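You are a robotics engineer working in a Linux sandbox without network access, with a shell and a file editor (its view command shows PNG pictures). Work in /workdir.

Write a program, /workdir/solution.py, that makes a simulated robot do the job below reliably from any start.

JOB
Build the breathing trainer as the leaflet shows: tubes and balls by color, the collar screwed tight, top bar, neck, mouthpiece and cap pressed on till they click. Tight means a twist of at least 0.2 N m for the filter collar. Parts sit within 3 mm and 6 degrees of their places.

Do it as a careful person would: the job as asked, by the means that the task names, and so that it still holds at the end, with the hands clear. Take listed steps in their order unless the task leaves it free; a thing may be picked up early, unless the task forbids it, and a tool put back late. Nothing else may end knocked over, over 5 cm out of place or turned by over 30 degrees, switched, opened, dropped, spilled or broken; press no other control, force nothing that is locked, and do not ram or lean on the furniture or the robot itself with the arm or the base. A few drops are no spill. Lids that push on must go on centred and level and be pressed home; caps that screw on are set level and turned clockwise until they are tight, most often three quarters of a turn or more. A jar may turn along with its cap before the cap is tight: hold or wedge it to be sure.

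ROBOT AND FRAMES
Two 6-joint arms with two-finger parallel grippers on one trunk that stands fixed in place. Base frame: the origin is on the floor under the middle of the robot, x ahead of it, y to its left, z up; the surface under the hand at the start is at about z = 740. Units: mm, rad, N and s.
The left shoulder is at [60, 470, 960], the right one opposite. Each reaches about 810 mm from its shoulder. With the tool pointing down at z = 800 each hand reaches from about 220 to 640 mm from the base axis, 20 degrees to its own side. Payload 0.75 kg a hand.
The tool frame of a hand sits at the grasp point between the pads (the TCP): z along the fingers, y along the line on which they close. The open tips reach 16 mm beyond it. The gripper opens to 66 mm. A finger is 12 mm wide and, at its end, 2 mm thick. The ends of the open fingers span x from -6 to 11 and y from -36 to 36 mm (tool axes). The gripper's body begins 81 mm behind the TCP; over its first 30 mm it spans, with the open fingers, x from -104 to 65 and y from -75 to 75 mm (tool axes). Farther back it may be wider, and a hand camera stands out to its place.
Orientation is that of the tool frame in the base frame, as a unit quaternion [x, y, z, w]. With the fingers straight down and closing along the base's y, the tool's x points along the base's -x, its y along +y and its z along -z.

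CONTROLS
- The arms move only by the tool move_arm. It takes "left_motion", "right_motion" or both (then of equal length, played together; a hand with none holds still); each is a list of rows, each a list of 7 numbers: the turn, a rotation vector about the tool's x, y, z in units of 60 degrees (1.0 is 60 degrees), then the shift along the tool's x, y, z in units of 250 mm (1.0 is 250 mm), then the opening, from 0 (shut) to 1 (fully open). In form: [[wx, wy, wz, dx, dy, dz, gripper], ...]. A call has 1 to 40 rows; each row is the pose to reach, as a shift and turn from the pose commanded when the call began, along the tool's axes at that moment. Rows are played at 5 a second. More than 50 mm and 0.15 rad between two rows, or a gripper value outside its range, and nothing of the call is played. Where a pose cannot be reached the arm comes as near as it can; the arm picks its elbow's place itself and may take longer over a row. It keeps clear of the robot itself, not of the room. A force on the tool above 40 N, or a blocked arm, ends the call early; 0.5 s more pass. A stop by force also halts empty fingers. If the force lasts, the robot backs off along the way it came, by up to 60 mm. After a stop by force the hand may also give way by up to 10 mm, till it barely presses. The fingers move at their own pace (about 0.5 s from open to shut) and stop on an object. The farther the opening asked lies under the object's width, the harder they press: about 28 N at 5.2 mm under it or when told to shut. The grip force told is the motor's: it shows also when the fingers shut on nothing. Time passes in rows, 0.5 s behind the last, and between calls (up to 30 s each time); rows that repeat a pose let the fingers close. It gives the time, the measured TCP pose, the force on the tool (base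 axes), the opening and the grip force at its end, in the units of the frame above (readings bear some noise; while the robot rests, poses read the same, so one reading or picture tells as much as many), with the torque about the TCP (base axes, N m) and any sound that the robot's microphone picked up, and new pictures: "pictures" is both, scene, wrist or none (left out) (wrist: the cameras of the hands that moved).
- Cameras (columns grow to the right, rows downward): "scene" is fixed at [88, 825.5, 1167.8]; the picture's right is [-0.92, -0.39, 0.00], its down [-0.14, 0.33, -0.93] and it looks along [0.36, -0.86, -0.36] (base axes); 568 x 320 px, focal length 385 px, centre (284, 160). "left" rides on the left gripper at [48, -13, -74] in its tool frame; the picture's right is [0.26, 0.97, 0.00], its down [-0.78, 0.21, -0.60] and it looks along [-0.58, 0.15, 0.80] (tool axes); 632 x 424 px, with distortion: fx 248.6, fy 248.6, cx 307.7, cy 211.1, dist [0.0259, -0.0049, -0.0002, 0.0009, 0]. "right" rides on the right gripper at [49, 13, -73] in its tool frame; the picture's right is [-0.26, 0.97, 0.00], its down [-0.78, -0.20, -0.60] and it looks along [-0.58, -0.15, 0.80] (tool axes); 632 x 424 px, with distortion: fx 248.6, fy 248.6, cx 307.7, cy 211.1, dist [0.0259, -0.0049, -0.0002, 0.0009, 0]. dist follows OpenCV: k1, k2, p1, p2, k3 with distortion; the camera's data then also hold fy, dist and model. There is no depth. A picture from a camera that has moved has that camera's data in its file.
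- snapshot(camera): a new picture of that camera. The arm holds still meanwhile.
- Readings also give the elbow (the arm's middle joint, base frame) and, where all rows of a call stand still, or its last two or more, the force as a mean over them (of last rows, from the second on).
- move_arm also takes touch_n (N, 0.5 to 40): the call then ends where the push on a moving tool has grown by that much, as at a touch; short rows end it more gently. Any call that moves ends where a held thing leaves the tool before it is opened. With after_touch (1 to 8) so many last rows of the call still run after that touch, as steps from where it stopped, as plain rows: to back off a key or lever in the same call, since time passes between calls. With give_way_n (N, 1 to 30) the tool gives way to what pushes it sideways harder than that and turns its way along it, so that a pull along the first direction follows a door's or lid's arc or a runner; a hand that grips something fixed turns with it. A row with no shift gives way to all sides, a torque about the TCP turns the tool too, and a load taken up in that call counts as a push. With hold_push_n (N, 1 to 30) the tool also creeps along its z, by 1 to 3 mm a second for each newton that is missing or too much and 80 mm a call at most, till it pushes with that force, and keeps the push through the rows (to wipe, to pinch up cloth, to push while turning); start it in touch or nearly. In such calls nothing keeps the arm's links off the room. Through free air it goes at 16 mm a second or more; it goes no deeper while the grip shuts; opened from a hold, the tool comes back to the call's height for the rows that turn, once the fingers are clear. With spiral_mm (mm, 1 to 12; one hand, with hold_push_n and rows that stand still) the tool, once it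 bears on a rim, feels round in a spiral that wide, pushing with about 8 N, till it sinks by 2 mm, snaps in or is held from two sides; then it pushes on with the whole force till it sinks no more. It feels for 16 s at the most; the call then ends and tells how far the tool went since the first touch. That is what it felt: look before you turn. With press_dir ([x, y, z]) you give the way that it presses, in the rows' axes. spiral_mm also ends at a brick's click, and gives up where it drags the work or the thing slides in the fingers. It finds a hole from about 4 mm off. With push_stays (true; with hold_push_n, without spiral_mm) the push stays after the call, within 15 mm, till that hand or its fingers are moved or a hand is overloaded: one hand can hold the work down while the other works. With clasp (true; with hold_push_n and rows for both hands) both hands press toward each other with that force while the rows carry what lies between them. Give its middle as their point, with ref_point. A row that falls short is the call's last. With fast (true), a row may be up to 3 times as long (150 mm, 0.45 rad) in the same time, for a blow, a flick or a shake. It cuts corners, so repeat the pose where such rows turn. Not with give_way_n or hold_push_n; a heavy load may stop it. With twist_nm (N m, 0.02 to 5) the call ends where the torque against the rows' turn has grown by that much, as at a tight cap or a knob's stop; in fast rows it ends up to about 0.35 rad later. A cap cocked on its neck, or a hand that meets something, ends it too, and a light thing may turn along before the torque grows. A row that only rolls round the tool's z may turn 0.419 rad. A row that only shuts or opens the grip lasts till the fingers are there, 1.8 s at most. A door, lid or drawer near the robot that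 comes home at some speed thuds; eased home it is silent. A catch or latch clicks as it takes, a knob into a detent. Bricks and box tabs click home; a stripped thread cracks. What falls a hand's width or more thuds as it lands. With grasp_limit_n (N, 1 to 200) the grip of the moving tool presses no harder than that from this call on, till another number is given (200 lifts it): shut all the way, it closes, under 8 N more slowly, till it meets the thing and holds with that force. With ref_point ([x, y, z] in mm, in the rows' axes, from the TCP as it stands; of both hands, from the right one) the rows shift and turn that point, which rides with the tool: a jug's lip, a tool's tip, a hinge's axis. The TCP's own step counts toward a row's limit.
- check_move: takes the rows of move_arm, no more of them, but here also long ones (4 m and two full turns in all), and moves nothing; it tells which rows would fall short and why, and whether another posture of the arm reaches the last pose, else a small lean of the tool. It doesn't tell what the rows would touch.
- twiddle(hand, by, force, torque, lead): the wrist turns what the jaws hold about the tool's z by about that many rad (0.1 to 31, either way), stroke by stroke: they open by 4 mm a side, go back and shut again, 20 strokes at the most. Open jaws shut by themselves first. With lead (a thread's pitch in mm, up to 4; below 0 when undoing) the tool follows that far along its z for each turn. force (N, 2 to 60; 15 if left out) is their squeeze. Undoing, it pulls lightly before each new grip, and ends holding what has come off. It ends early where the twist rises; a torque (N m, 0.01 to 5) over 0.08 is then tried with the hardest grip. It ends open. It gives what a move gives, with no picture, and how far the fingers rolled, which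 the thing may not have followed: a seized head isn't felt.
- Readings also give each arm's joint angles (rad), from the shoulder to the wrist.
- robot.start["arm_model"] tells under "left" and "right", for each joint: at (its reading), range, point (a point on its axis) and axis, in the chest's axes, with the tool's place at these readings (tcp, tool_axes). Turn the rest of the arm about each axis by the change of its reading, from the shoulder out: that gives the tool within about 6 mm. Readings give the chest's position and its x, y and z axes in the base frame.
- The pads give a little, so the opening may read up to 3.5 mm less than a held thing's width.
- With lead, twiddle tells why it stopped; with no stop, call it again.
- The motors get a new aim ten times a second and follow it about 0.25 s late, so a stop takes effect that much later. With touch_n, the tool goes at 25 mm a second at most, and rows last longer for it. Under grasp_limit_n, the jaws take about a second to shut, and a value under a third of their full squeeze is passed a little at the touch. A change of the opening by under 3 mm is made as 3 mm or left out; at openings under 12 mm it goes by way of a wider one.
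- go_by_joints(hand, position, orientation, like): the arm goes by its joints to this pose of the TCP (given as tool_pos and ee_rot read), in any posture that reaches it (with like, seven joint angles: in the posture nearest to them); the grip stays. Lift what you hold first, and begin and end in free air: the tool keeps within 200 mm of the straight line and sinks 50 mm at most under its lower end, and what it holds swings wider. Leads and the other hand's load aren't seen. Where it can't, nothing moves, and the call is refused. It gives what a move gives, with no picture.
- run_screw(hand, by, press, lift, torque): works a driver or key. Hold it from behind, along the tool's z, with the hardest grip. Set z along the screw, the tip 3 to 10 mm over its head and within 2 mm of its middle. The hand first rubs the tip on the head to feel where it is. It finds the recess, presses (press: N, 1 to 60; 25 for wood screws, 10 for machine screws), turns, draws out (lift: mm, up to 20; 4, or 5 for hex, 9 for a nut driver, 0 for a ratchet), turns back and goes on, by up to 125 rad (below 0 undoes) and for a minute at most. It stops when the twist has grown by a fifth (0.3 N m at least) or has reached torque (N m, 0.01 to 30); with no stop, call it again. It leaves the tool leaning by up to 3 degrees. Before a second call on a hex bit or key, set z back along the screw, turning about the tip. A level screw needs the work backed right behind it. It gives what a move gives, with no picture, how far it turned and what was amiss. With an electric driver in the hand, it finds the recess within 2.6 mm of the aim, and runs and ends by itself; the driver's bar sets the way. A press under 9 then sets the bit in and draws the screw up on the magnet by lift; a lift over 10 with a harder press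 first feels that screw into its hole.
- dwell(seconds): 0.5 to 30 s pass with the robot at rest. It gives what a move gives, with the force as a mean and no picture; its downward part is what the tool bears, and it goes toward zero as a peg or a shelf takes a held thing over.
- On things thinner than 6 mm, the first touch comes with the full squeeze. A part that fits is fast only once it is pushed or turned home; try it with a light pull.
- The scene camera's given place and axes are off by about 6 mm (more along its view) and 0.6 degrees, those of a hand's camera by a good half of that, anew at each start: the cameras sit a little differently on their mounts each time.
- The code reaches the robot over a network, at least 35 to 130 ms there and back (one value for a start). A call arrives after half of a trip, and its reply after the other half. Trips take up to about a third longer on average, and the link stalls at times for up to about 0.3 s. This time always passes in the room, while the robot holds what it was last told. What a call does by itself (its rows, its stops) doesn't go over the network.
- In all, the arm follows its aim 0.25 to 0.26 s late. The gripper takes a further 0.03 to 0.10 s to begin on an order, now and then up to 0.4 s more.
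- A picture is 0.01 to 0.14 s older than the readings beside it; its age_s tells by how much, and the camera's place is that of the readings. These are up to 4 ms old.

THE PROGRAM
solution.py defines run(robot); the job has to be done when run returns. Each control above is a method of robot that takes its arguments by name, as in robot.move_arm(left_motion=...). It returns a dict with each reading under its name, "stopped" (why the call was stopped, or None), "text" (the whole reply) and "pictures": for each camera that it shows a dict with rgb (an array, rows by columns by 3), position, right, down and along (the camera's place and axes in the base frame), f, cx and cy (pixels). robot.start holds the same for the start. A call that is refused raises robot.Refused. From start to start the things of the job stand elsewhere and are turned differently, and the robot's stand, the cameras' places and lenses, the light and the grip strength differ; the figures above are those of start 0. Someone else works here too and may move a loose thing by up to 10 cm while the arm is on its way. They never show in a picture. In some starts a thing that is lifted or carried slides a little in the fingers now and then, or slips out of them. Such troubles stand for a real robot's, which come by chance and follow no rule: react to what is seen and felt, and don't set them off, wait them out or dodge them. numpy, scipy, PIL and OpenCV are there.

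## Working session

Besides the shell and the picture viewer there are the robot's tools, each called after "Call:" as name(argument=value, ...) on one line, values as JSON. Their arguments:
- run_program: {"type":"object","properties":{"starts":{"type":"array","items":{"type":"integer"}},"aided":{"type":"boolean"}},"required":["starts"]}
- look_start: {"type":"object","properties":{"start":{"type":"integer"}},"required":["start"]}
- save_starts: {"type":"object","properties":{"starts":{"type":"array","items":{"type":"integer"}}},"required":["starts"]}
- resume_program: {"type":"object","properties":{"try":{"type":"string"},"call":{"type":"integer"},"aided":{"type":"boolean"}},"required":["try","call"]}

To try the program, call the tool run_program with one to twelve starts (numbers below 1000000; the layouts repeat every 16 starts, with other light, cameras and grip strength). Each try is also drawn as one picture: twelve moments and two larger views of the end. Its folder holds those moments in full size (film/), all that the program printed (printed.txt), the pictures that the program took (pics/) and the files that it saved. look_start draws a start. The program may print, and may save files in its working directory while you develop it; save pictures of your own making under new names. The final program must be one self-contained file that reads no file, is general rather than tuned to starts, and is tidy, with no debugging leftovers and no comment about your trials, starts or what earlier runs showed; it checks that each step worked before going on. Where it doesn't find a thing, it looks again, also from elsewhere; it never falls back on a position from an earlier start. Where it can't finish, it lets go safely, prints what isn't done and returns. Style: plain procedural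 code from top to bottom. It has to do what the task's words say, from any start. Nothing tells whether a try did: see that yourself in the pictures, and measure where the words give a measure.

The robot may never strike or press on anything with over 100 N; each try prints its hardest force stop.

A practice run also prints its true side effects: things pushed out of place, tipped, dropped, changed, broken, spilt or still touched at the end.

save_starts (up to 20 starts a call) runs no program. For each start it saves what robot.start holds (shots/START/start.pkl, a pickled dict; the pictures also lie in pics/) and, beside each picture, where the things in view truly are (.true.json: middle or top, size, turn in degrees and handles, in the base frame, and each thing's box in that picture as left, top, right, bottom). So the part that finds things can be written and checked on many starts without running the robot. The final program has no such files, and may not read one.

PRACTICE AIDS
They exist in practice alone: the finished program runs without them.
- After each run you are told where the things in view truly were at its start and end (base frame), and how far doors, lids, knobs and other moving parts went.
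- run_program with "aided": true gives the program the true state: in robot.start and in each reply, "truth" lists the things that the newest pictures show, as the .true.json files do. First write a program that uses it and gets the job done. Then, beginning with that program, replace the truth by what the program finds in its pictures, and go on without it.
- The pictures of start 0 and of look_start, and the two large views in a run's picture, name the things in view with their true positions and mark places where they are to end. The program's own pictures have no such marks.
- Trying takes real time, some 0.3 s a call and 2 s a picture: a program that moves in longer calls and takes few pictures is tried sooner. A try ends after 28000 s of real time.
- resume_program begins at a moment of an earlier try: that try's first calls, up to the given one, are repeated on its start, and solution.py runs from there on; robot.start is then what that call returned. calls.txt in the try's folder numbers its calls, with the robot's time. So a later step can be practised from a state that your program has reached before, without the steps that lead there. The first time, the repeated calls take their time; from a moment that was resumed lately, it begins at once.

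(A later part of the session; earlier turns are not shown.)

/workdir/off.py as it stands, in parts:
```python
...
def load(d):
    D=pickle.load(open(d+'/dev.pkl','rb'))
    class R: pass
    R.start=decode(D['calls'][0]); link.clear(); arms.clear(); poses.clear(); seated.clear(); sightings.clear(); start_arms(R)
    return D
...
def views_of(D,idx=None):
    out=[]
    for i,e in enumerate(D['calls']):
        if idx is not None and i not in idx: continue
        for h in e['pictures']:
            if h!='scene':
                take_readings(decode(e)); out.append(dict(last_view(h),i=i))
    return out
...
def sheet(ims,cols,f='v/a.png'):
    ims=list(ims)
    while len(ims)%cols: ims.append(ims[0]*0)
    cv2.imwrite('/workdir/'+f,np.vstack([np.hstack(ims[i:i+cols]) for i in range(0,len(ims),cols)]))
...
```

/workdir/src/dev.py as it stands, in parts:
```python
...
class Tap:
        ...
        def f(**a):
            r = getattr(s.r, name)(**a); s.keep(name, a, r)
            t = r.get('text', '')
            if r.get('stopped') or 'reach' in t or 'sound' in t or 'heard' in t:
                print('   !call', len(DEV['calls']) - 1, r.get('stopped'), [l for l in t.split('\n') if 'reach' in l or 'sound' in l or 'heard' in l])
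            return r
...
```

```bash
cd /workdir; cat src/d_vision.py src/e_calib.py src/f_find.py src/dev.py off.py body.py
```

```text
# ---------------------------------------------------------------- pictures

HUES = ['clear', 'blue', 'red', 'yellow', 'green', 'dark', 'cream', 'purple', 'orange', 'cyan', 'mat']
FINGER = np.array([(-1.8, 0, 16), (8, 0, 16), (-1.8, 2.5, 16), (8, 2.5, 16), (-20, 7, -58), (-20, 26, -58),
                   (22, 3, -38), (36, 7, -50), (36, 26, -55), (12, 12, -15), (-8, 12, -15)])


def project(view, points):
    """Pixels of points given in the camera's axes."""
    x, y = np.moveaxis(np.clip(points[..., :2] / np.maximum(points[..., 2:], 1), -4, 4), -1, 0)
    k1, k2, p1, p2, _ = view['dist']
    r = np.minimum(x * x + y * y, 3)
    scale = 1 + k1 * r + k2 * r * r
    return np.stack([(x * scale + 2 * p1 * x * y + p2 * (r + 2 * x * x)) * view['f'] + view['cx'],
                     (y * scale + 2 * p2 * x * y + p1 * (r + 2 * y * y)) * view['fy'] + view['cy']], -1)


def rays(view, pixels):
    points = np.ones(pixels.shape[:-1] + (3,))
    points[..., :2] = (pixels - [view['cx'], view['cy']]) / view['f']
    for _ in range(2):
        points[..., :2] -= (project(view, points) - pixels) / view['f']
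    return points


def pixels_of(view, points):
    return project(view, place(inv(view['T']), points))


def on_plane(view, pixels, height):
    """Where the rays of these pixels meet a level plane."""
    directions = rays(view, np.asarray(pixels, float)) @ view['T'][:3, :3].T
    origin = view['T'][:3, 3]
    return origin + directions * (height - origin[2]) / np.minimum(directions[..., 2:], -1e-3)


def sample(image, pixels):
    pixels = pixels.astype(np.float32)
    return cv2.remap(image, pixels[..., 0], pixels[..., 1], cv2.INTER_LINEAR, borderMode=cv2.BORDER_CONSTANT)


def hue_maps(image):
    """For each hue, how well each pixel matches it."""
    r, g, b = np.moveaxis(image, 2, 0)
    level = (r + g + b) / 3 + 10
    maps = {'clear': 0 * r,
            'blue': ramp((b - (r + g) / 2) / level, .25, .55),
            'red': ramp((r - 1.4 * g) / level, .1, .8) * ramp((r - b) / level, .2, .6),
            'yellow': ramp((np.minimum(r, 1.2 * g) - b) / level, .3, .8) * ramp(g / (r + 5), .5, .65),
            'green': ramp((g - np.maximum(r, b)) / level, .2, .5),
            'cream': ramp(level, 60, 230),
            'cyan': ramp(level, 60, 230),
            'mat': ramp((g - r) / level, .08, .2),
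            'purple': ramp((np.minimum(1.2 * r, b) - g) / level, .15, .4),
            'orange': ramp((r - b) / level, .4, .9)}
    maps['dark'] = ramp(-level, -90, -40) * (1 - maps['blue'])
    return np.stack([maps[hue] for hue in HUES])


def mount(hand):
    return nudged(arms[hand]['mount'], arms[hand]['mount_error'])


def locate_camera(view):
    view['T'] = tool(view['hand'], view['reading']) @ mount(view['hand'])
    return view


def last_view(hand):
    """The hand camera's picture in the last reply, with its hue maps and a mask of what the fingers leave free."""
    view = dict(link['reply']['pictures'][hand], hand=hand, reading=arms[hand]['reading'])
    view['image'] = cv2.GaussianBlur(view['rgb'].astype(np.float32), (0, 0), .6)
    view['maps'] = hue_maps(view['image'])
    free = np.ones(view['rgb'].shape[:2], np.float32)
    for side in (1, -1):
        corners = place(inv(mount(hand)), (FINGER + [0, arms[hand]['opening'] / 2, 0]) * [1, side, 1])
        cv2.fillConvexPoly(free, cv2.convexHull(project(view, corners).astype(np.int32)), 0)
    view['free'] = cv2.erode(free, np.ones((9, 9)))
    return locate_camera(view)


def cast(model, origin, directions):
    """Depth and hue of the first solid that each ray meets."""
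    directions = np.where(np.abs(directions) < 1e-9, 1e-9, directions)
    depth, hue = np.full(len(directions), np.inf), np.zeros(len(directions), int)

    def through(offset, radius):
        d = directions[:, :len(offset)]
        square = (d * d).sum(1)
        along = d @ offset / square
        half = along ** 2 - (offset @ offset - radius ** 2) / square
        root = np.sqrt(np.maximum(half, 0))
        return -along - root, np.where(half > 0, root - along, -np.inf)

    for solid in model:
        if solid['hue'] == 'clear':
            continue
        offset = origin - middle(solid)
        if solid['kind'] == 'sphere':
            enter, leave = through(offset, solid['radius'])
        else:
            enter, leave = (-np.inf, np.inf) if solid['kind'] == 'box' else through(offset[:2], solid['radius'])
            for k in ((0, 1, 2) if solid['kind'] == 'box' else (2,)):
                a, b = (solid['low'][k] - origin[k]) / directions[:, k], (solid['high'][k] - origin[k]) / directions[:, k]
                enter, leave = np.maximum(enter, np.minimum(a, b)), np.minimum(leave, np.maximum(a, b))
            if solid.get('bore'):
                a, b = through(offset[:2], solid['bore'])
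                enter = np.where((enter > a) & (enter < b), b, enter)
        hit = (enter < leave) & (enter > 0) & (enter < depth)
        depth[hit], hue[hit] = enter[hit], HUES.index(solid['hue'])
    return depth, hue


def cast_scene(view, scene, pixels):
    """Depth and hue at these pixels for a list of models with their poses."""
    directions = rays(view, pixels.reshape(-1, 2))
    depth, hue = np.full(len(directions), np.inf), np.zeros(len(directions), int)
    for model, T in scene:
        camera = inv(T) @ view['T']
        low, high = bounds(model)
        turned, towards = directions @ camera[:3, :3].T, (low + high) / 2 - camera[:3, 3]
        near = np.flatnonzero(np.linalg.norm(np.cross(unit(turned), towards), axis=1) < np.linalg.norm(high - low) / 2)
        if len(near):
            d, h = cast(model, camera[:3, 3], turned[near])
            hue[near] = np.where(d < depth[near], h, hue[near])
            depth[near] = np.minimum(d, depth[near])
    return depth.reshape(pixels.shape[:-1]), hue.reshape(pixels.shape[:-1])


def outline(model, origin, step):
    """Points on the edges and limbs of the solids as seen from origin, their tangents, and shifts for rounded edges."""
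    pieces, axes = [], np.eye(3)
    for solid in (s for s in model if s['hue'] != 'clear'):
        mid, half = middle(solid), (solid['high'] - solid['low']) / 2
        if solid['kind'] == 'box':
            for k in range(3):
                run = np.arange(2 + step / 2 - half[k], half[k] - 2, step)[:, None] * axes[k]
                for a, b in ((1, 1), (1, -1), (-1, 1), (-1, -1)):
                    out = a * axes[k - 1] + b * axes[k - 2]
                    normal = unit(np.cross(axes[k], mid + out * half - origin))
                    pieces.append((mid + out * half + run, axes[k], solid['rounding'] * (normal * np.sign(normal @ out) - out)))
            continue
        towards = origin - mid
        for radius in filter(None, (solid['radius'], solid['bore'])):
            angles = np.linspace(0, 2 * np.pi, max(10, int(6.3 * radius / step)), endpoint=False)
            ring, tangents = np.moveaxis(about(2, angles), 2, 0)[:2]
            if solid['kind'] == 'sphere':
                R, k = swing(UP, towards), min(radius / np.linalg.norm(towards), 1)
                pieces.append((mid + radius * (np.sqrt(1 - k * k) * ring + k * UP) @ R.T, tangents @ R.T, 0))
                continue
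            pieces += [(mid + radius * ring + end * half[2] * UP, tangents, 0) for end in ((1, -1) if half[2] > .3 else (1,))]
        k = solid['radius'] / np.hypot(*towards[:2])
        if solid['kind'] == 'cylinder' and k < 1:
            run = np.arange(step / 2 - half[2], half[2], step)[:, None] * UP
            for angle in np.arctan2(towards[1], towards[0]) + np.array([-1, 1]) * np.arccos(k):
                pieces.append((mid + solid['radius'] * about(2, angle)[:, 0] + run, UP, 0))
    return [np.vstack([piece[k] + 0 * piece[0] for piece in pieces]) for k in range(3)]


def contour(view, model, T, others):
    """The model's visible borders between hues: points in its own axes, normals in the picture, hues on both sides."""
    seen = inv(view['T']) @ T
    origin = inv(seen)[:3, 3]
    points, tangents, shifts = outline(model, origin, max(1.2, 3.5 * np.linalg.norm(origin) / view['f']))
    depths, pixels = place(seen, points)[:, 2], project(view, place(seen, points))
    keep = (depths > 15) & (sample(view['free'], pixels[None])[0] > .99)
    points, tangents, shifts, depths, pixels = (a[keep] for a in (points, tangents, shifts, depths, pixels))
    normals = unit(project(view, place(seen, points + .1 * tangents)) - pixels)[:, ::-1] * [1, -1]
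    depth, hue = cast_scene(view, [(model, T)] + others, np.stack([pixels - .4 * normals, pixels + .4 * normals]))
    keep = (hue[0] != hue[1]) & (depth.min(0) > depths - 3) & (depth.min(0) < depths + 8)
    return (points + shifts)[keep], normals[keep], hue[:, keep]


def find_edges(view, pixels, normals, hue, reach):
    """For each border point, the offset along its normal to the edge that suits it best, and how well it does."""
    offsets = np.arange(-reach - 2, reach + 2.1, .5)
    lines = pixels[:, None] + offsets[:, None] * normals[:, None]
    colours = sample(view['image'], lines)
    slope = np.linalg.norm(colours[:, 5:-3] - colours[:, 3:-5], axis=2) / (colours[:, 4:-4].mean(2) / 2 + 60)
    behind = np.zeros(lines.shape[:2], np.float32)
    for hues, sign in zip(hue, (1, -1)):
        for h in np.unique(hues[hues > 0]):
            behind[hues == h] += sign * sample(view['maps'][h], lines[hues == h])
    suits = np.maximum(behind[:, 1:-7] - behind[:, 7:-1], 0) / np.sqrt((hue > 0).sum(0))[:, None]
    peak = np.zeros(slope.shape, bool)
    peak[:, 1:-1] = (slope[:, 1:-1] >= slope[:, :-2]) & (slope[:, 1:-1] > slope[:, 2:])
    offsets = offsets[4:-4]
    quality = peak * np.minimum(2 * suits, 1) * np.minimum(5 * slope, 1) * (sample(view['free'], lines[:, 4:-4]) > .99)
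    best = np.clip((quality * (1 + suits) * (1 - .5 * (offsets / reach) ** 2)).argmax(1), 1, len(offsets) - 2)
    rows = np.arange(len(best))
    a, b, c = slope[rows, best - 1], slope[rows, best], slope[rows, best + 1]
    return offsets[best] + .25 * np.clip((c - a) / np.maximum(2 * b - a - c, 1e-6), -1, 1), quality[rows, best]


def fit(views, model, T, expected, weight, others=(), reaches=(9, 5, 3, 2.5)):
    """Moves the model from T till its borders lie on the pictures' edges, drawn to the expected pose by weight.

    Gives the pose, the share of the borders that was found, their number of points, and the weight of the pictures."""
    score, count, evidence = 0., 0, np.zeros((6, 6))
    for reach in reaches:
        matches = []
        for view in views:
            points, normals, hue = contour(view, model, T, list(others))
            if len(points) >= 6:
                pixels = pixels_of(view, place(T, points))
                offsets, quality = find_edges(view, pixels, normals, hue, reach)
                matches.append((view, points, normals, (pixels * normals).sum(1) + offsets, quality))
        if not matches:
            return dict(T=T, score=0., count=0, evidence=np.zeros((6, 6)))
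        for narrowing in (2, 3, 4, 5):
            evidence, pull, hits = np.zeros((6, 6)), weight @ gap(expected, T), []
            for view, points, normals, goals, quality in matches:
                world = place(T, points)
                seen = place(inv(view['T']), world)
                slopes = np.c_[normals, -(normals * seen[:, :2]).sum(1) / seen[:, 2]] * view['f'] / seen[:, 2:]
                slopes = slopes @ view['T'][:3, :3].T
                slopes = np.c_[slopes, np.cross(world - T[:3, 3], slopes)]
                errors = goals - (project(view, seen) * normals).sum(1)
                trust = quality / (1 + (errors / max(.6, reach / narrowing)) ** 2) ** 2 * min(1, 150 / len(errors))
                evidence += slopes.T @ (slopes * trust[:, None])
                pull += slopes.T @ (errors * trust)
                hits += list(quality * np.exp(-(errors / 1.2) ** 2))
            T = nudged(T, np.linalg.solve(evidence + weight, pull))
        score, count = np.mean(hits), len(hits)
    return dict(T=T, score=score, count=count, evidence=evidence)


def best_shift(view, model, T, span):
    """Slides the model's image over the picture by up to span pixels; gives how well it covers its hues, and where."""
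    low, high = bounds(model)
    corners = pixels_of(view, place(T, np.where(np.indices((2, 2, 2)).reshape(3, -1).T, high, low)))
    first, last = np.clip([corners.min(0), corners.max(0)], -30, np.array(view['free'].shape[::-1]) + 30)
    step = max(1., np.sqrt(np.prod(last - first)) / 45)
    margin = int(span / step) + 1
    grid = np.stack(np.meshgrid(*[a + step * np.arange(-margin - 3, (b - a) / step + margin + 4)
                                  for a, b in zip(first, last)]), -1)
    hue = cast_scene(view, [(model, T)], grid[margin:-margin, margin:-margin])[1]
    rim = (cv2.dilate(np.uint8(hue > 0), np.ones((7, 7))) > 0) & (cv2.dilate(np.uint8(hue > 0), np.ones((3, 3))) == 0)
    free, cover = sample(view['free'], grid), np.zeros((2 * margin + 1,) * 2, np.float32)
    for h in np.unique(hue[hue > 0]):
        evidence = sample(view['maps'][h], grid) * free
        share = float(np.sqrt((hue > 0).sum() / (hue == h).sum()))
        cover += cv2.matchTemplate(evidence - .35 * free, np.float32(hue == h) * min(share, 3), cv2.TM_CCORR)
        if HUES[h] != 'dark':
            cover -= cv2.matchTemplate(evidence, np.float32(rim) * .5 / share ** 2, cv2.TM_CCORR)
    _, best, _, at = cv2.minMaxLoc(cover)
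    pivot = place(T, (low + high) / 2)
    moved = on_plane(view, pixels_of(view, pivot) + (np.array(at) - margin) * step, pivot[2])
    return best * step ** 2, shifted(T, moved - pivot)


# ---------------------------------------------------------------- calibration

def spread(shift, height, tilt, yaw):
    """The weight of an expected pose that is known within these mm and degrees."""
    return np.diag(1 / np.square([shift, shift, height, tilt * DEG, tilt * DEG, yaw * DEG]))


def both_axes(R):
    return np.kron(np.eye(2), R)


def note_base(view, found, moved):
    """Keeps a view of the base and calibrates anew. Views with no move of the base between them share a stay."""
    axes = both_axes(view['T'][:3, :3])
    doubt = 2 * np.linalg.inv(found['evidence'] + spread(100, 100, 60, 60)) + np.linalg.inv(spread(.4, .4, .15, .15))
    stay = dict(T=found['T']) if moved or not sightings else sightings[-1]['stay']
    sightings.append(dict(hand=view['hand'], reading=view['reading'], seen=inv(view['T']) @ found['T'],
                          weight=axes.T @ np.linalg.inv(doubt) @ axes, stay=stay))
    calibrate()
    locate_camera(view)


def calibrate():
    """Finds the joints' offsets and the cameras' places with which all views of the base agree."""
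    stays = list({id(s['stay']): s['stay'] for s in sightings}.values())
    known = 1 / np.square([3 * DEG] * 6 + [2.2] * 3 + [.35 * DEG] * 3)
    for tolerance in (1e4, 300, 40, 12, 12):
        size = 24 + 6 * len(stays)
        normal, pull = np.zeros((size, size)), np.zeros(size)
        normal[:24, :24] = np.diag(np.tile(known, 2))
        pull[:24] = -np.concatenate([known * np.r_[arm['offsets'], arm['mount_error']] for arm in arms.values()])
        for k, stay in enumerate(stays):
            expected, weight = resting('base', stay['T'])
            own = slice(24 + 6 * k, 30 + 6 * k)
            normal[own, own], pull[own] = weight, weight @ gap(expected, stay['T'])
        for s in sightings:
            hand, k = s['hand'], [id(stay) for stay in stays].index(id(s['stay']))
            q = true_joints(hand, s['reading'])
            R, camera = forward(hand, q)[:3, :3], forward(hand, q) @ mount(hand)
            T = camera @ s['seen']
            slopes, first = np.zeros((6, size)), 12 * list(arms).index(hand)
            slopes[:, first:first + 6] = jacobian(hand, q, T[:3, 3])
            slopes[:, first + 6:first + 12] = both_axes(R)
            slopes[:3, first + 9:first + 12] = np.cross(R.T, T[:3, 3] - camera[:3, 3]).T
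            slopes[:, 24 + 6 * k:30 + 6 * k] = -np.eye(6)
            weight = both_axes(camera[:3, :3]) @ s['weight'] @ both_axes(camera[:3, :3]).T
            error = gap(s['stay']['T'], T)
            s['misfit'] = error @ weight @ error
            weight = weight / (1 + s['misfit'] / tolerance)
            normal += slopes.T @ weight @ slopes
            pull += slopes.T @ weight @ error
        step = np.linalg.solve(normal, pull)
        for k, arm in enumerate(arms.values()):
            arm['offsets'] = arm['offsets'] + step[12 * k:12 * k + 6]
            arm['mount_error'] = arm['mount_error'] + step[12 * k + 6:12 * k + 12]
        for k, stay in enumerate(stays):
            stay['T'] = nudged(stay['T'], step[24 + 6 * k:30 + 6 * k])


# ---------------------------------------------------------------- finding things

MAT_HALF = np.array([125., 310.])


def inside_mat(points):
    """How far the points lie inside the mat's edge."""
    if 'mat' not in link:
        return np.zeros(np.shape(points)[:-1])
    return (MAT_HALF - np.abs(place(inv(link['mat']), points)[..., :2])).min(-1)


def footprint(name, T):
    """Points on which the thing rests."""
    low, high = bounds(MODELS[name])
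    if name == 'base':
        return place(T, [(-88, -20, 0), (-88, 20, 0), (88, 20, 0), (86, -88, 0), (46, -88, 0)])
    if abs(T[2, 2]) < .7:
        return place(T, [(0, 0, 0), (0, 0, high[2])]) - high[0] * UP
    return place(T, np.array([(1, 0, 0), (-1, 0, 0), (0, 1, 0), (0, -1, 0)]) * high) - high[2] * (T[2, 2] < 0) * UP


def resting(name, T):
    """The nearest pose in which the thing rests on the mat or the table, and the weight of that expectation."""
    axis, pivot = T[:3, 2], centre(name, T)
    level = unit(axis * [1, 1, 0]) if is_round(name) and abs(axis[2]) < .7 else UP * np.sign(axis[2])
    T = frame(R=swing(axis, level) @ T[:3, :3])
    T = shifted(T, pivot - centre(name, T))
    feet = footprint(name, T)
    inside = inside_mat(feet)
    floor = TABLE_Z + (MAT_Z - TABLE_Z) * ramp(inside, -4, 4).mean()
    flat = inside.min() > 6 or inside.max() < -6
    if name == 'base':
        weight = spread(80, .6, .25, 40) if flat else spread(80, 2, 1.5, 40)
    elif 'ball' in name:
        weight = spread(40, 2.5, .1, .1)
    else:
        weight = spread(40, 2, 2, 30) if flat else spread(40, 3, 7, 30)
    return shifted(T, (floor - feet[:, 2].mean()) * UP), weight


def spots(view, hue, height, least, most):
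    """Places on a level plane where the picture has patches of a hue with an area within bounds (mm2), largest first."""
    mask = np.uint8(view['maps'][HUES.index(hue)] * view['free'] > .5)
    mask = cv2.morphologyEx(cv2.morphologyEx(mask, cv2.MORPH_CLOSE, np.ones((3, 3))), cv2.MORPH_OPEN, np.ones((2, 2)))
    _, _, stats, middles = cv2.connectedComponentsWithStats(mask)
    points = on_plane(view, middles[1:], height)
    seen = place(inv(view['T']), points)
    areas = stats[1:, 4] * (seen[:, 2] / view['f']) ** 2 * unit(seen)[:, 2]
    return [points[i] for i in np.argsort(-areas) if least < areas[i] < most and on_table(points[i])]


def on_table(point):
    return 170 < point[0] < 780 and abs(point[1]) < 560


def find_base(view):
    """Looks for the base all over one picture."""
    model, trials = MODELS['base'], []
    for point in spots(view, 'blue', MAT_Z + 30, 1500, 60000)[:2]:
        for R in about(2, np.arange(0, 360, 15) * DEG):
            trials.append(best_shift(view, model, frame(point - R @ [20, -12, 30], R), 45))
    trials = [best_shift(view, model, T, 12)[1] for _, T in sorted(trials, key=lambda t: -t[0])[:3]]
    fits = [fit([view], model, T, T, spread(30, 20, 5, 15), reaches=(12, 8, 5, 3, 2.5)) for T in trials]
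    return max(fits, key=lambda f: f['score'] * min(f['count'], 200), default=None)


def refind_base(view, T, span):
    """Looks for the base near a pose."""
    model = MODELS['base']
    trials = [best_shift(view, model, nudged(T, np.r_[np.zeros(5), yaw * DEG]), span) for yaw in (-6, 0, 6)]
    T = max(trials, key=lambda t: t[0])[1]
    return fit([view], model, T, T, spread(30, 20, 5, 15), reaches=(12, 8, 5, 3, 2.5))


import pickle, time, copy, os
np.set_printoptions(precision=1, suppress=True, linewidth=170)
DEV = dict(calls=[], truth={}, t0=time.time())
class Tap:
    def __init__(s, robot):
        s.r = robot; s.start = robot.start; s.Refused = robot.Refused; s.keep('start', {}, robot.start)
    def keep(s, name, a, r):
        for o in r.get('truth') or []: DEV['truth'][o['name']] = o
        e = {k: v for k, v in r.items() if k != 'pictures'}
        e['pictures'] = {c: {k: (cv2.imencode('.png', v)[1] if k == 'rgb' else v) for k, v in p.items()} for c, p in (r.get('pictures') or {}).items()}
        DEV['calls'].append(e)
    def __getattr__(s, name):
        def f(**a):
            r = getattr(s.r, name)(**a); s.keep(name, a, r)
            t = r.get('text', '')
            if r.get('stopped') or 'reach' in t or 'sound' in t or 'heard' in t:
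                print('   !call', len(DEV['calls']) - 1, r.get('stopped'), [l for l in t.split('\n') if 'reach' in l or 'sound' in l or 'heard' in l])
            return r
        return f
def dev_save():
    pickle.dump(DEV, open('dev.pkl', 'wb'))
import glob,sys
for f in sorted(glob.glob('/workdir/src/[a-z]_*.py')): exec(compile(open(f).read(),f,'exec'))
exec(open('/workdir/src/dev.py').read())
def load(d):
    D=pickle.load(open(d+'/dev.pkl','rb'))
    class R: pass
    R.start=decode(D['calls'][0]); link.clear(); arms.clear(); poses.clear(); seated.clear(); sightings.clear(); start_arms(R)
    return D
def decode(e):
    e=dict(e); e['pictures']={c:dict(p,rgb=cv2.imdecode(p['rgb'],1)) for c,p in e['pictures'].items()}; return e
def views_of(D,idx=None):
    out=[]
    for i,e in enumerate(D['calls']):
        if idx is not None and i not in idx: continue
        for h in e['pictures']:
            if h!='scene':
                take_readings(decode(e)); out.append(dict(last_view(h),i=i))
    return out
TN={'base':'trainer base','top bar':'top bar','filter':'pleated filter','collar':'filter collar','neck':'ribbed neck','mouthpiece':'mouthpiece','cap':'dust cap','leaflet':'trainer leaflet'}
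for c in COLOURS: TN[c+' tube']=c+' banded tube'; TN[c+' ball']=c+' float ball'
def true_base(o):
    R=about(2,o['yaw']*DEG); return frame(np.array(o['centre'])-R@[0,-34,62.5],R)
def draw(v,items,sc=2,others=(),flip=True):
    im=cv2.resize(v['rgb'][:,:,::-1],None,fx=sc,fy=sc,interpolation=cv2.INTER_CUBIC)
    im[cv2.resize(v['free'],None,fx=sc,fy=sc)<.5,2]=110
    for model,T in items:
        P,n,hue=contour(v,model,T,list(others))
        for p in pixels_of(v,place(T,P)): cv2.circle(im,tuple(np.round((p+.5)*sc-.5).astype(int)),1 if sc>1.5 else 0,(255,0,255),-1)
    return np.ascontiguousarray(im[::-1,::-1]) if flip else im
def sheet(ims,cols,f='v/a.png'):
    ims=list(ims)
    while len(ims)%cols: ims.append(ims[0]*0)
    cv2.imwrite('/workdir/'+f,np.vstack([np.hstack(ims[i:i+cols]) for i in range(0,len(ims),cols)]))
def survey_cal(V):
    for v in V:
        if v['i']==0: continue
        locate_camera(v)
        f=refind_base(v,sightings[-1]['stay']['T'],50) if sightings else find_base(v)
        if f and f['score']>.52 and f['count']>110: note_base(v,f,False)
    for v in V: locate_camera(v)
def run(robot):
    start_arms(Tap(robot))
    for hand in SIDE:
        s=SIDE[hand]
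        for x,y,z,yaw,pitch in ((330,130,1020,-35,5),(400,260,980,-80,20),(430,290,1000,-10,10),(280,330,1000,0,0),(270,200,960,-20,22)):
            q=joints_for(hand,frame((x,y*s,z),downward(yaw*s,pitch)))
            follow(hand,joint_path(hand,[true_joints(hand),q]),True)
            pass
        follow(hand,joint_path(hand,[true_joints(hand),joints_for(hand,frame((280,400*s,1000),downward(0,0)))]))
    dev_save()
```

View /workdir/start0/pics/000_scene.png

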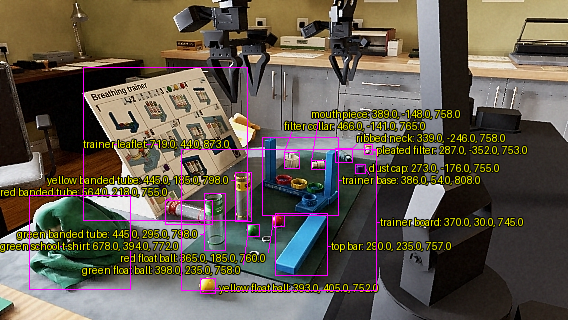

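```bash
cd /workdir; ls v runs shots shots/0 shots/0/pics; cat lay.py | head -30; python3 -c "
import json;d=json.load(open('shots/0/pics/000_scene.true.json'));print(type(d));
for o in (d if isinstance(d,list) else d['things']): print(o)" | cut -c1-400
```

```text
runs:
002_start0
003_start0
004_start11
004_start2
004_start4
005_start4
006_start4
007_start2
007_start4
008_start4
009_start107
009_start125
009_start143
009_start17
009_start36
009_start55
009_start73
009_start90

shots:
0
1
10
11
12
13
14
15
2
3
4
5
6
7
8
9

shots/0:
pics
start.pkl

shots/0/pics:
000_left.json
000_left.png
000_left.true.json
000_right.json
000_right.png
000_right.true.json
000_scene.json
000_scene.png
000_scene.true.json

v:
a.png
b.png
c.png
left.png
right.png
scenes0.png
scenes1.png
from lib import *
import glob
def truth(s):
    tr={}
    for f in sorted(glob.glob(f'shots/{s}/pics/*.true.json')):
        for o in json.load(open(f))['things']: tr[o['name']]=o
    return tr
if __name__=='__main__':
  ims=[]
  for s in range(16):
    im=np.full((290,470,3),150,np.uint8); tr=truth(s)
    P=lambda p:np.int32(np.stack([235-np.array(p)[...,1]*.5,290-(np.array(p)[...,0]-200)*.5],-1))
    def rect(c,yaw,x0,x1,y0,y1,col): cv2.fillPoly(im,[P(np.array(c[:2])+np.array([[x0,y0],[x1,y0],[x1,y1],[x0,y1]])@rz(yaw*D)[:2,:2].T)],col)
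    for k in sorted(tr,key=lambda k:'board' not in k):
        o=tr[k]; c=o['centre']
        col=(0,0,255) if 'red' in k else (0,255,255) if 'yellow' in k else (0,255,0) if 'green' in k else (200,0,160) if 'cap' in k else (255,230,150) if 'neck' in k else (0,130,255) if 'pleat' in k else (255,255,255)
        if 'corners' in o: cv2.polylines(im,[P(np.array(o['corners'])[:,:2])],1,col); continue
        a,b,hh=o['size']
        if 'board' in k: rect(c,o['yaw'],-a/2,a/2,-b/2,b/2,(60,80,50))
        elif 'base' in k: rect(c,o['yaw'],-95,95,10,58,(255,120,0)); rect(c,o['yaw'],42,90,-58,10,(255,120,0))
        elif 'bar' in k: rect(c,o['yaw'],-a/2,a/2,-b/2,b/2,(255,160,60))
        elif 'leaflet' in k: rect(c,o['yaw'],-a/2,a/2,-b/2,b/2,(220,220,220))
        else:
            cv2.circle(im,tuple(P(c[:2])),int(a/4),col,-1)
            if o['tilt']>45: cv2.circle(im,tuple(P(c[:2])),int(hh/4),col,1)
    for h in SIDE: cv2.circle(im,tuple(P(shoulder(h)[:2])),290,(0,0,0),1)
    cv2.putText(im,str(s),(3,14),0,.5,(0,0,0)); im[0]=0; im[:,0]=0; ims.append(im)
  cv2.imwrite('v/a.png',np.vstack([np.hstack(ims[i:i+4]) for i in range(0,16,4)]))
<class 'dict'>
{'name': 'trainer base', 'centre': [386.0, 54.0, 808.0], 'size': [190.0, 116.0, 125.0], 'yaw': 171.0, 'tilt': 0, 'foot_top_z': [746.0, 871.0], 'box': [262, 137, 338, 215]}
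{'name': 'red banded tube', 'centre': [564.0, 218.0, 755.0], 'size': [31.0, 31.0, 104.0], 'yaw': 87.0, 'tilt': 90, 'foot_top_z': [736.0, 774.0], 'box': [165, 200, 212, 224]}
{'name': 'red float ball', 'centre': [365.0, 185.0, 760.0], 'size': [24.0, 24.0, 24.0], 'yaw': -90.0, 'tilt': 0, 'foot_top_z': [748.0, 772.0], 'box': [272, 215, 284, 226]}
{'name': 'yellow banded tube', 'centre': [445.0, 185.0, 798.0], 'size': [31.0, 31.0, 104.0], 'yaw': -90.0, 'tilt': 0, 'foot_top_z': [746.0, 850.0], 'box': [235, 172, 251, 221]}
{'name': 'yellow float ball', 'centre': [393.0, 405.0, 752.0], 'size': [24.0, 24.0, 24.0], 'yaw': -176.0, 'tilt': 0, 'foot_top_z': [740.0, 764.0], 'box': [200, 278, 215, 293]}
{'name': 'green banded tube', 'centre': [445.0, 295.0, 798.0], 'size': [31.0, 31.0, 104.0], 'yaw': -90.0, 'tilt': 0, 'foot_top_z': [746.0, 850.0], 'box': [204, 193, 225, 250]}
{'name': 'green float ball', 'centre': [398.0, 235.0, 758.0], 'size': [24.0, 24.0, 24.0], 'yaw': -90.0, 'tilt': 0, 'foot_top_z': [746.0, 770.0], 'box': [247, 224, 259, 236]}
{'name': 'pleated filter', 'centre': [287.0, -352.0, 753.0], 'size': [23.0, 23.0, 26.0], 'yaw': -55.0, 'tilt': 0, 'foot_top_z': [740.0, 766.0], 'box': [364, 144, 372, 154]}
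{'name': 'top bar', 'centre': [290.0, 235.0, 757.0], 'size': [186.0, 38.0, 23.0], 'yaw': -90.0, 'tilt': 0, 'foot_top_z': [746.0, 769.0], 'box': [275, 213, 327, 275]}
{'name': 'filter collar', 'centre': [466.0, -141.0, 765.0], 'size': [43.0, 42.0, 38.0], 'yaw': -19.0, 'tilt': 0, 'foot_top_z': [746.0, 784.0], 'box': [284, 152, 299, 168]}
{'name': 'ribbed neck', 'centre': [339.0, -246.0, 758.0], 'size': [25.0, 24.0, 72.0], 'yaw': -135.0, 'tilt': 90, 'foot_top_z': [746.0, 770.0], 'box': [335, 148, 352, 162]}
{'name': 'mouthpiece', 'centre': [389.0, -148.0, 758.0], 'size': [24.0, 23.0, 35.0], 'yaw': 130.0, 'tilt': 90, 'foot_top_z': [746.0, 769.0], 'box': [311, 160, 325, 169]}
{'name': 'dust cap', 'centre': [273.0, -176.0, 755.0], 'size': [24.0, 23.0, 19.0], 'yaw': -147.0, 'tilt': 0, 'foot_top_z': [746.0, 765.0], 'box': [355, 164, 365, 173]}
{'name': 'trainer board', 'centre': [370.0, 30.0, 745.0], 'size': [620.0, 250.0, 10.0], 'yaw': -90.0, 'tilt': 0, 'foot_top_z': [740.0, 750.0], 'box': [181, 149, 376, 290]}
{'name': 'green school t-shirt', 'centre': [678.0, 394.0, 772.0], 'corners': [[577.0, 445.0, 744.0], [725.0, 277.0, 748.0], [777.0, 350.0, 742.0], [607.0, 494.0, 743.0]], 'top_z': 851.0, 'own_corners': [[599.0, 390.0, 741.0], [671.0, 398.0, 741.0], [727.0, 296.0, 741.0], [623.0, 471.0, 741.0]], 'lies_open': 0.2, 'neck': [762.0, 371.0, 745.0], 'box': [29, 195, 130, 289]}
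{'name': 'trainer leaflet', 'centre': [719.0, 44.0, 873.0], 'size': [420.0, 193.0, 265.0], 'yaw': -90.0, 'tilt': 0, 'foot_top_z': [740.0, 1005.0], 'box': [83, 67, 247, 220]}
```

```bash
cd /workdir; python3 lay.py; ls runs/004_start4 runs/004_start4/pics | head -60
```

```text
runs/004_start4:
calls.txt
film
film.png
log.pkl
pics
printed.txt
solution.py

runs/004_start4/pics:
000_left.json
000_left.png
000_right.json
000_right.png
000_scene.json
000_scene.png
003_right.json
003_right.png
005_right.json
005_right.png
006_right.json
006_right.png
007_right.json
007_right.png
009_right.json
009_right.png
010_right.json
010_right.png
012_right.json
012_right.png
013_right.json
013_right.png
015_right.json
015_right.png
016_right.json
016_right.png
018_right.json
018_right.png
021_right.json
021_right.png
022_right.json
022_right.png
024_right.json
024_right.png
025_right.json
025_right.png
026_right.json
026_right.png
028_right.json
028_right.png
029_left.json
029_left.png
030_left.json
030_left.png
032_left.json
032_left.png
033_left.json
033_left.png
036_left.json
036_left.png
```

View /workdir/v/a.png

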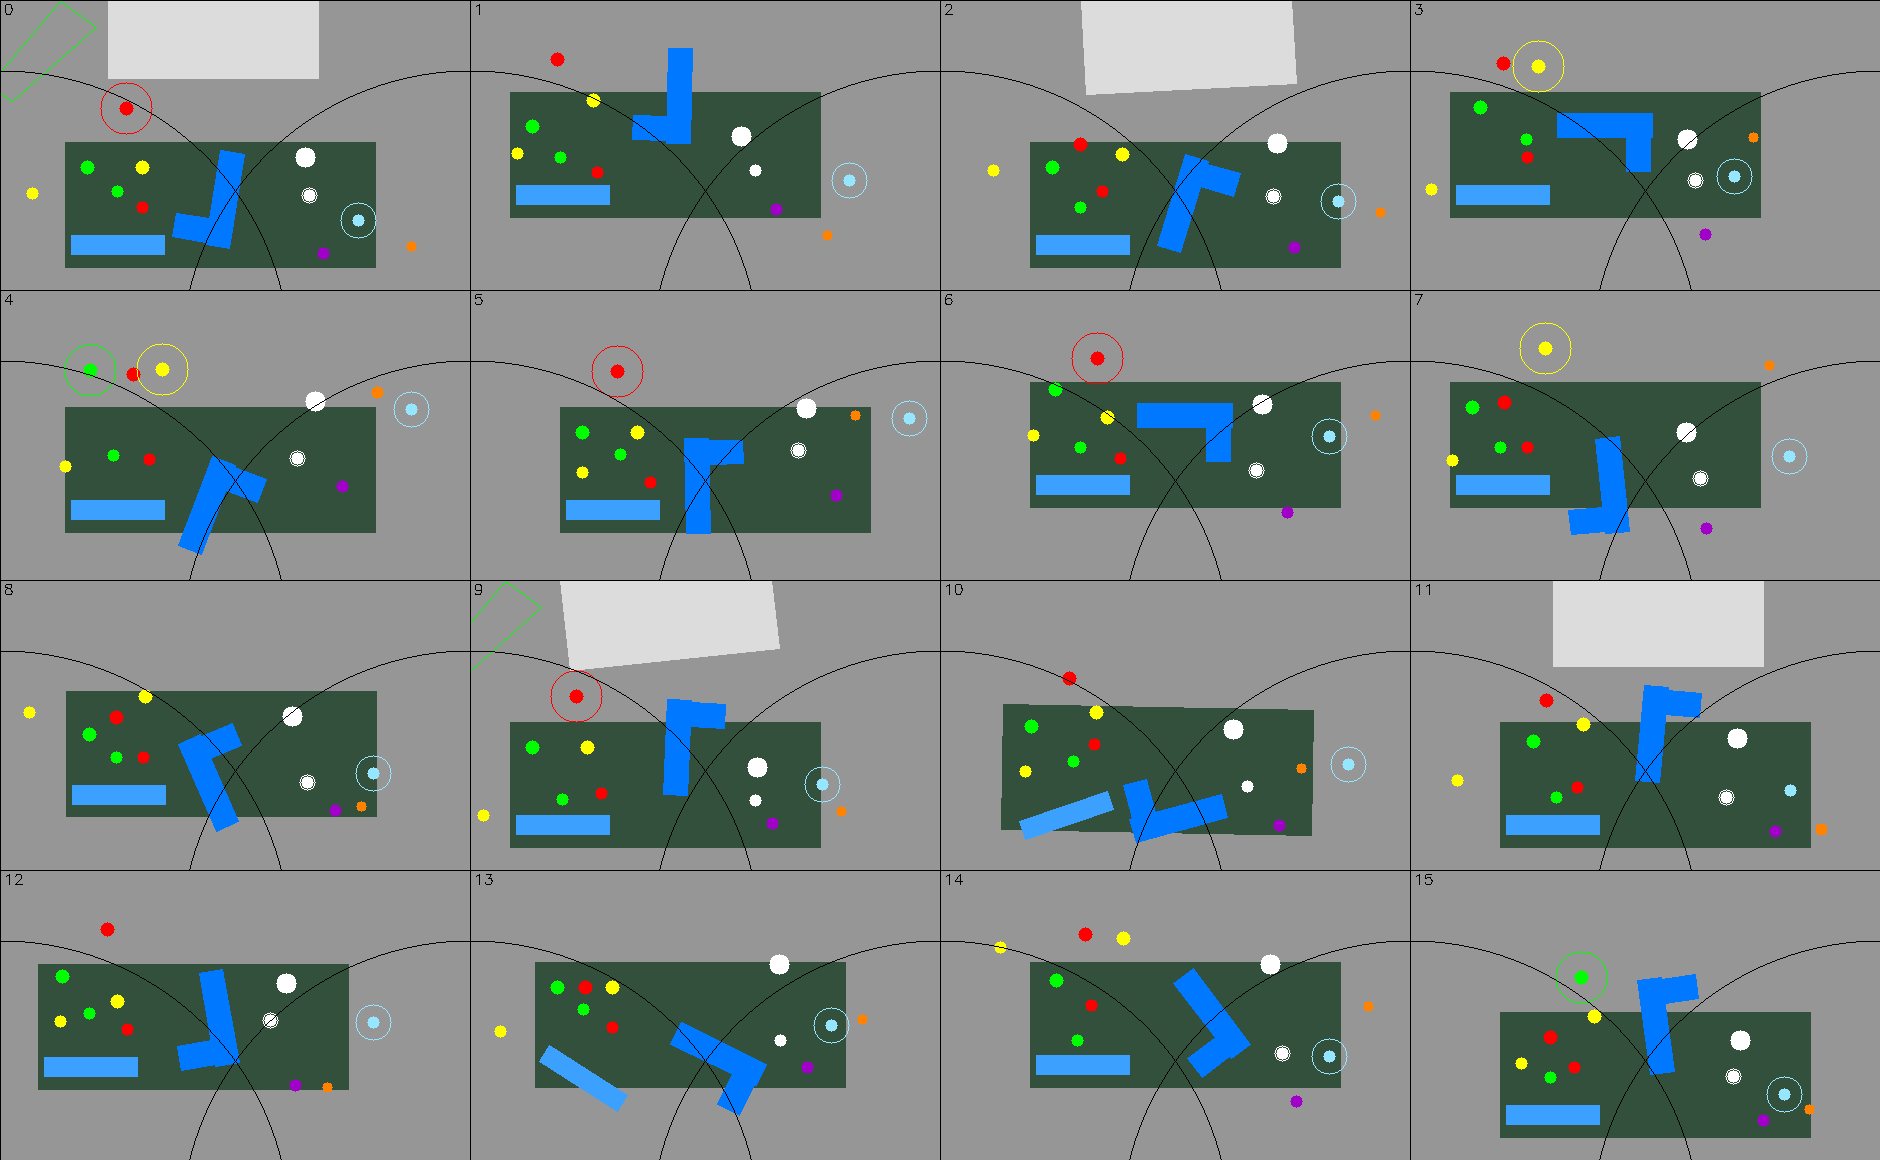

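```bash
cd /workdir; cat t3.py; cat fing.py | head -40; python3 -c "
from off import *
F=pickle.load(open('fg.pkl','rb'))
print(len(F),[ (f[0],f[1]) for f in F]); print(F[0][2].shape,F[0][2].max(),F[0][3],F[0][4])
D=load('runs/009_start17'); V=views_of(D,[2,8])
ims=[cv2.resize(v['rgb'][:,:,::-1],None,fx=1.5,fy=1.5) for v in V]
ims+=[cv2.resize(cv2.cvtColor(np.uint8(np.clip(f[2]/np.percentile(f[2],99.5)*255,0,255)),8),None,fx=1.5,fy=1.5) for f in F if '17' in str(f[0]) and '107' not in str(f[0])]
sheet(ims,2)
"
```

```text
exec(open('off.py').read())
ims=[];G=[]
for d in sorted(glob.glob('runs/009_*')):
    D=load(d); V=views_of(D)
    for h in SIDE:
        vs=[v for v in V if v['hand']==h]; g=[]
        for v in vs:
            l=np.log(v['image'].mean(2)+25); g.append(np.hypot(cv2.Sobel(l,cv2.CV_32F,1,0),cv2.Sobel(l,cv2.CV_32F,0,1))/8)
        g=np.median(g,0); G.append((d,h,g,{k:vs[0][k] for k in('f','fy','cx','cy','dist')},arms[h]['mount']))
        if len(ims)<4: ims.append(np.uint8(np.clip(cv2.resize(g[100:424,130:490],None,fx=2.5,fy=2.5,interpolation=cv2.INTER_CUBIC)*900,0,255)))
pickle.dump(G,open('fg.pkl','wb'))
sheet(ims[:2],2)
for x in G[:2]: print(x[4].round(3).tolist())
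from vis import *
from scipy.optimize import least_squares
np.set_printoptions(precision=2)
L=pickle.load(open('runs/005_start4/log.pkl','rb')); e=L[9]; pic=e['pictures']['right']
M=inv(frame(*pose(e,'right')))@cam_frame(pic)
U=lambda p,o:(np.array(p)-o+.5)/1.5-.5
obs=[(65.9,(0,0),{1:[(587,213),(588,247),(620,268),(826,610),(778,293)],-1:[(335,277),(351,305),None,None,(165,412)]}),
(33.1,(948,0),{1:[(1467,231),(1470,262),(1490,287),(1628,620),(1562,325)],-1:[(1341,262),(1353,290),None,None,(1210,400)]}),
(23,(0,636),{1:[(500,871),(505,900),(521,927),(639,1260),(570,972)],-1:[(413,893),(422,921),None,None,(300,1030)]}),
(0,(948,636),{1:[(1404,882),None,None,None,(1402,997)],-1:[(1402,882),None,None,None,(1335,1012)]})]
for s in(1,-1):
  for k in range(5):
    ob=[(o,U(d[s][k],off)) for o,off,d in obs if d[s][k]]
    if len(ob)<2: continue
    r=least_squares(lambda x:np.concatenate([project(pic,place(inv(M),x+[0,s*o/2,0]))-u for o,u in ob]),[0,0,0.]); print(s,k,r.x,r.fun.round(1))
16 [('runs/009_start107', 'left'), ('runs/009_start107', 'right'), ('runs/009_start125', 'left'), ('runs/009_start125', 'right'), ('runs/009_start143', 'left'), ('runs/009_start143', 'right'), ('runs/009_start17', 'left'), ('runs/009_start17', 'right'), ('runs/009_start36', 'left'), ('runs/009_start36', 'right'), ('runs/009_start55', 'left'), ('runs/009_start55', 'right'), ('runs/009_start73', 'left'), ('runs/009_start73', 'right'), ('runs/009_start90', 'left'), ('runs/009_start90', 'right')]
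(424, 632) 0.7112533 {'f': 248.6, 'fy': 248.6, 'cx': 307.7, 'cy': 211.1, 'dist': array([ 0., -0., -0.,  0.,  0.])} [[  0.3  -0.8  -0.6  48.5]
 [  1.    0.2   0.2 -12.4]
 [ -0.   -0.6   0.8 -73.2]
 [  0.    0.    0.    1. ]]
```

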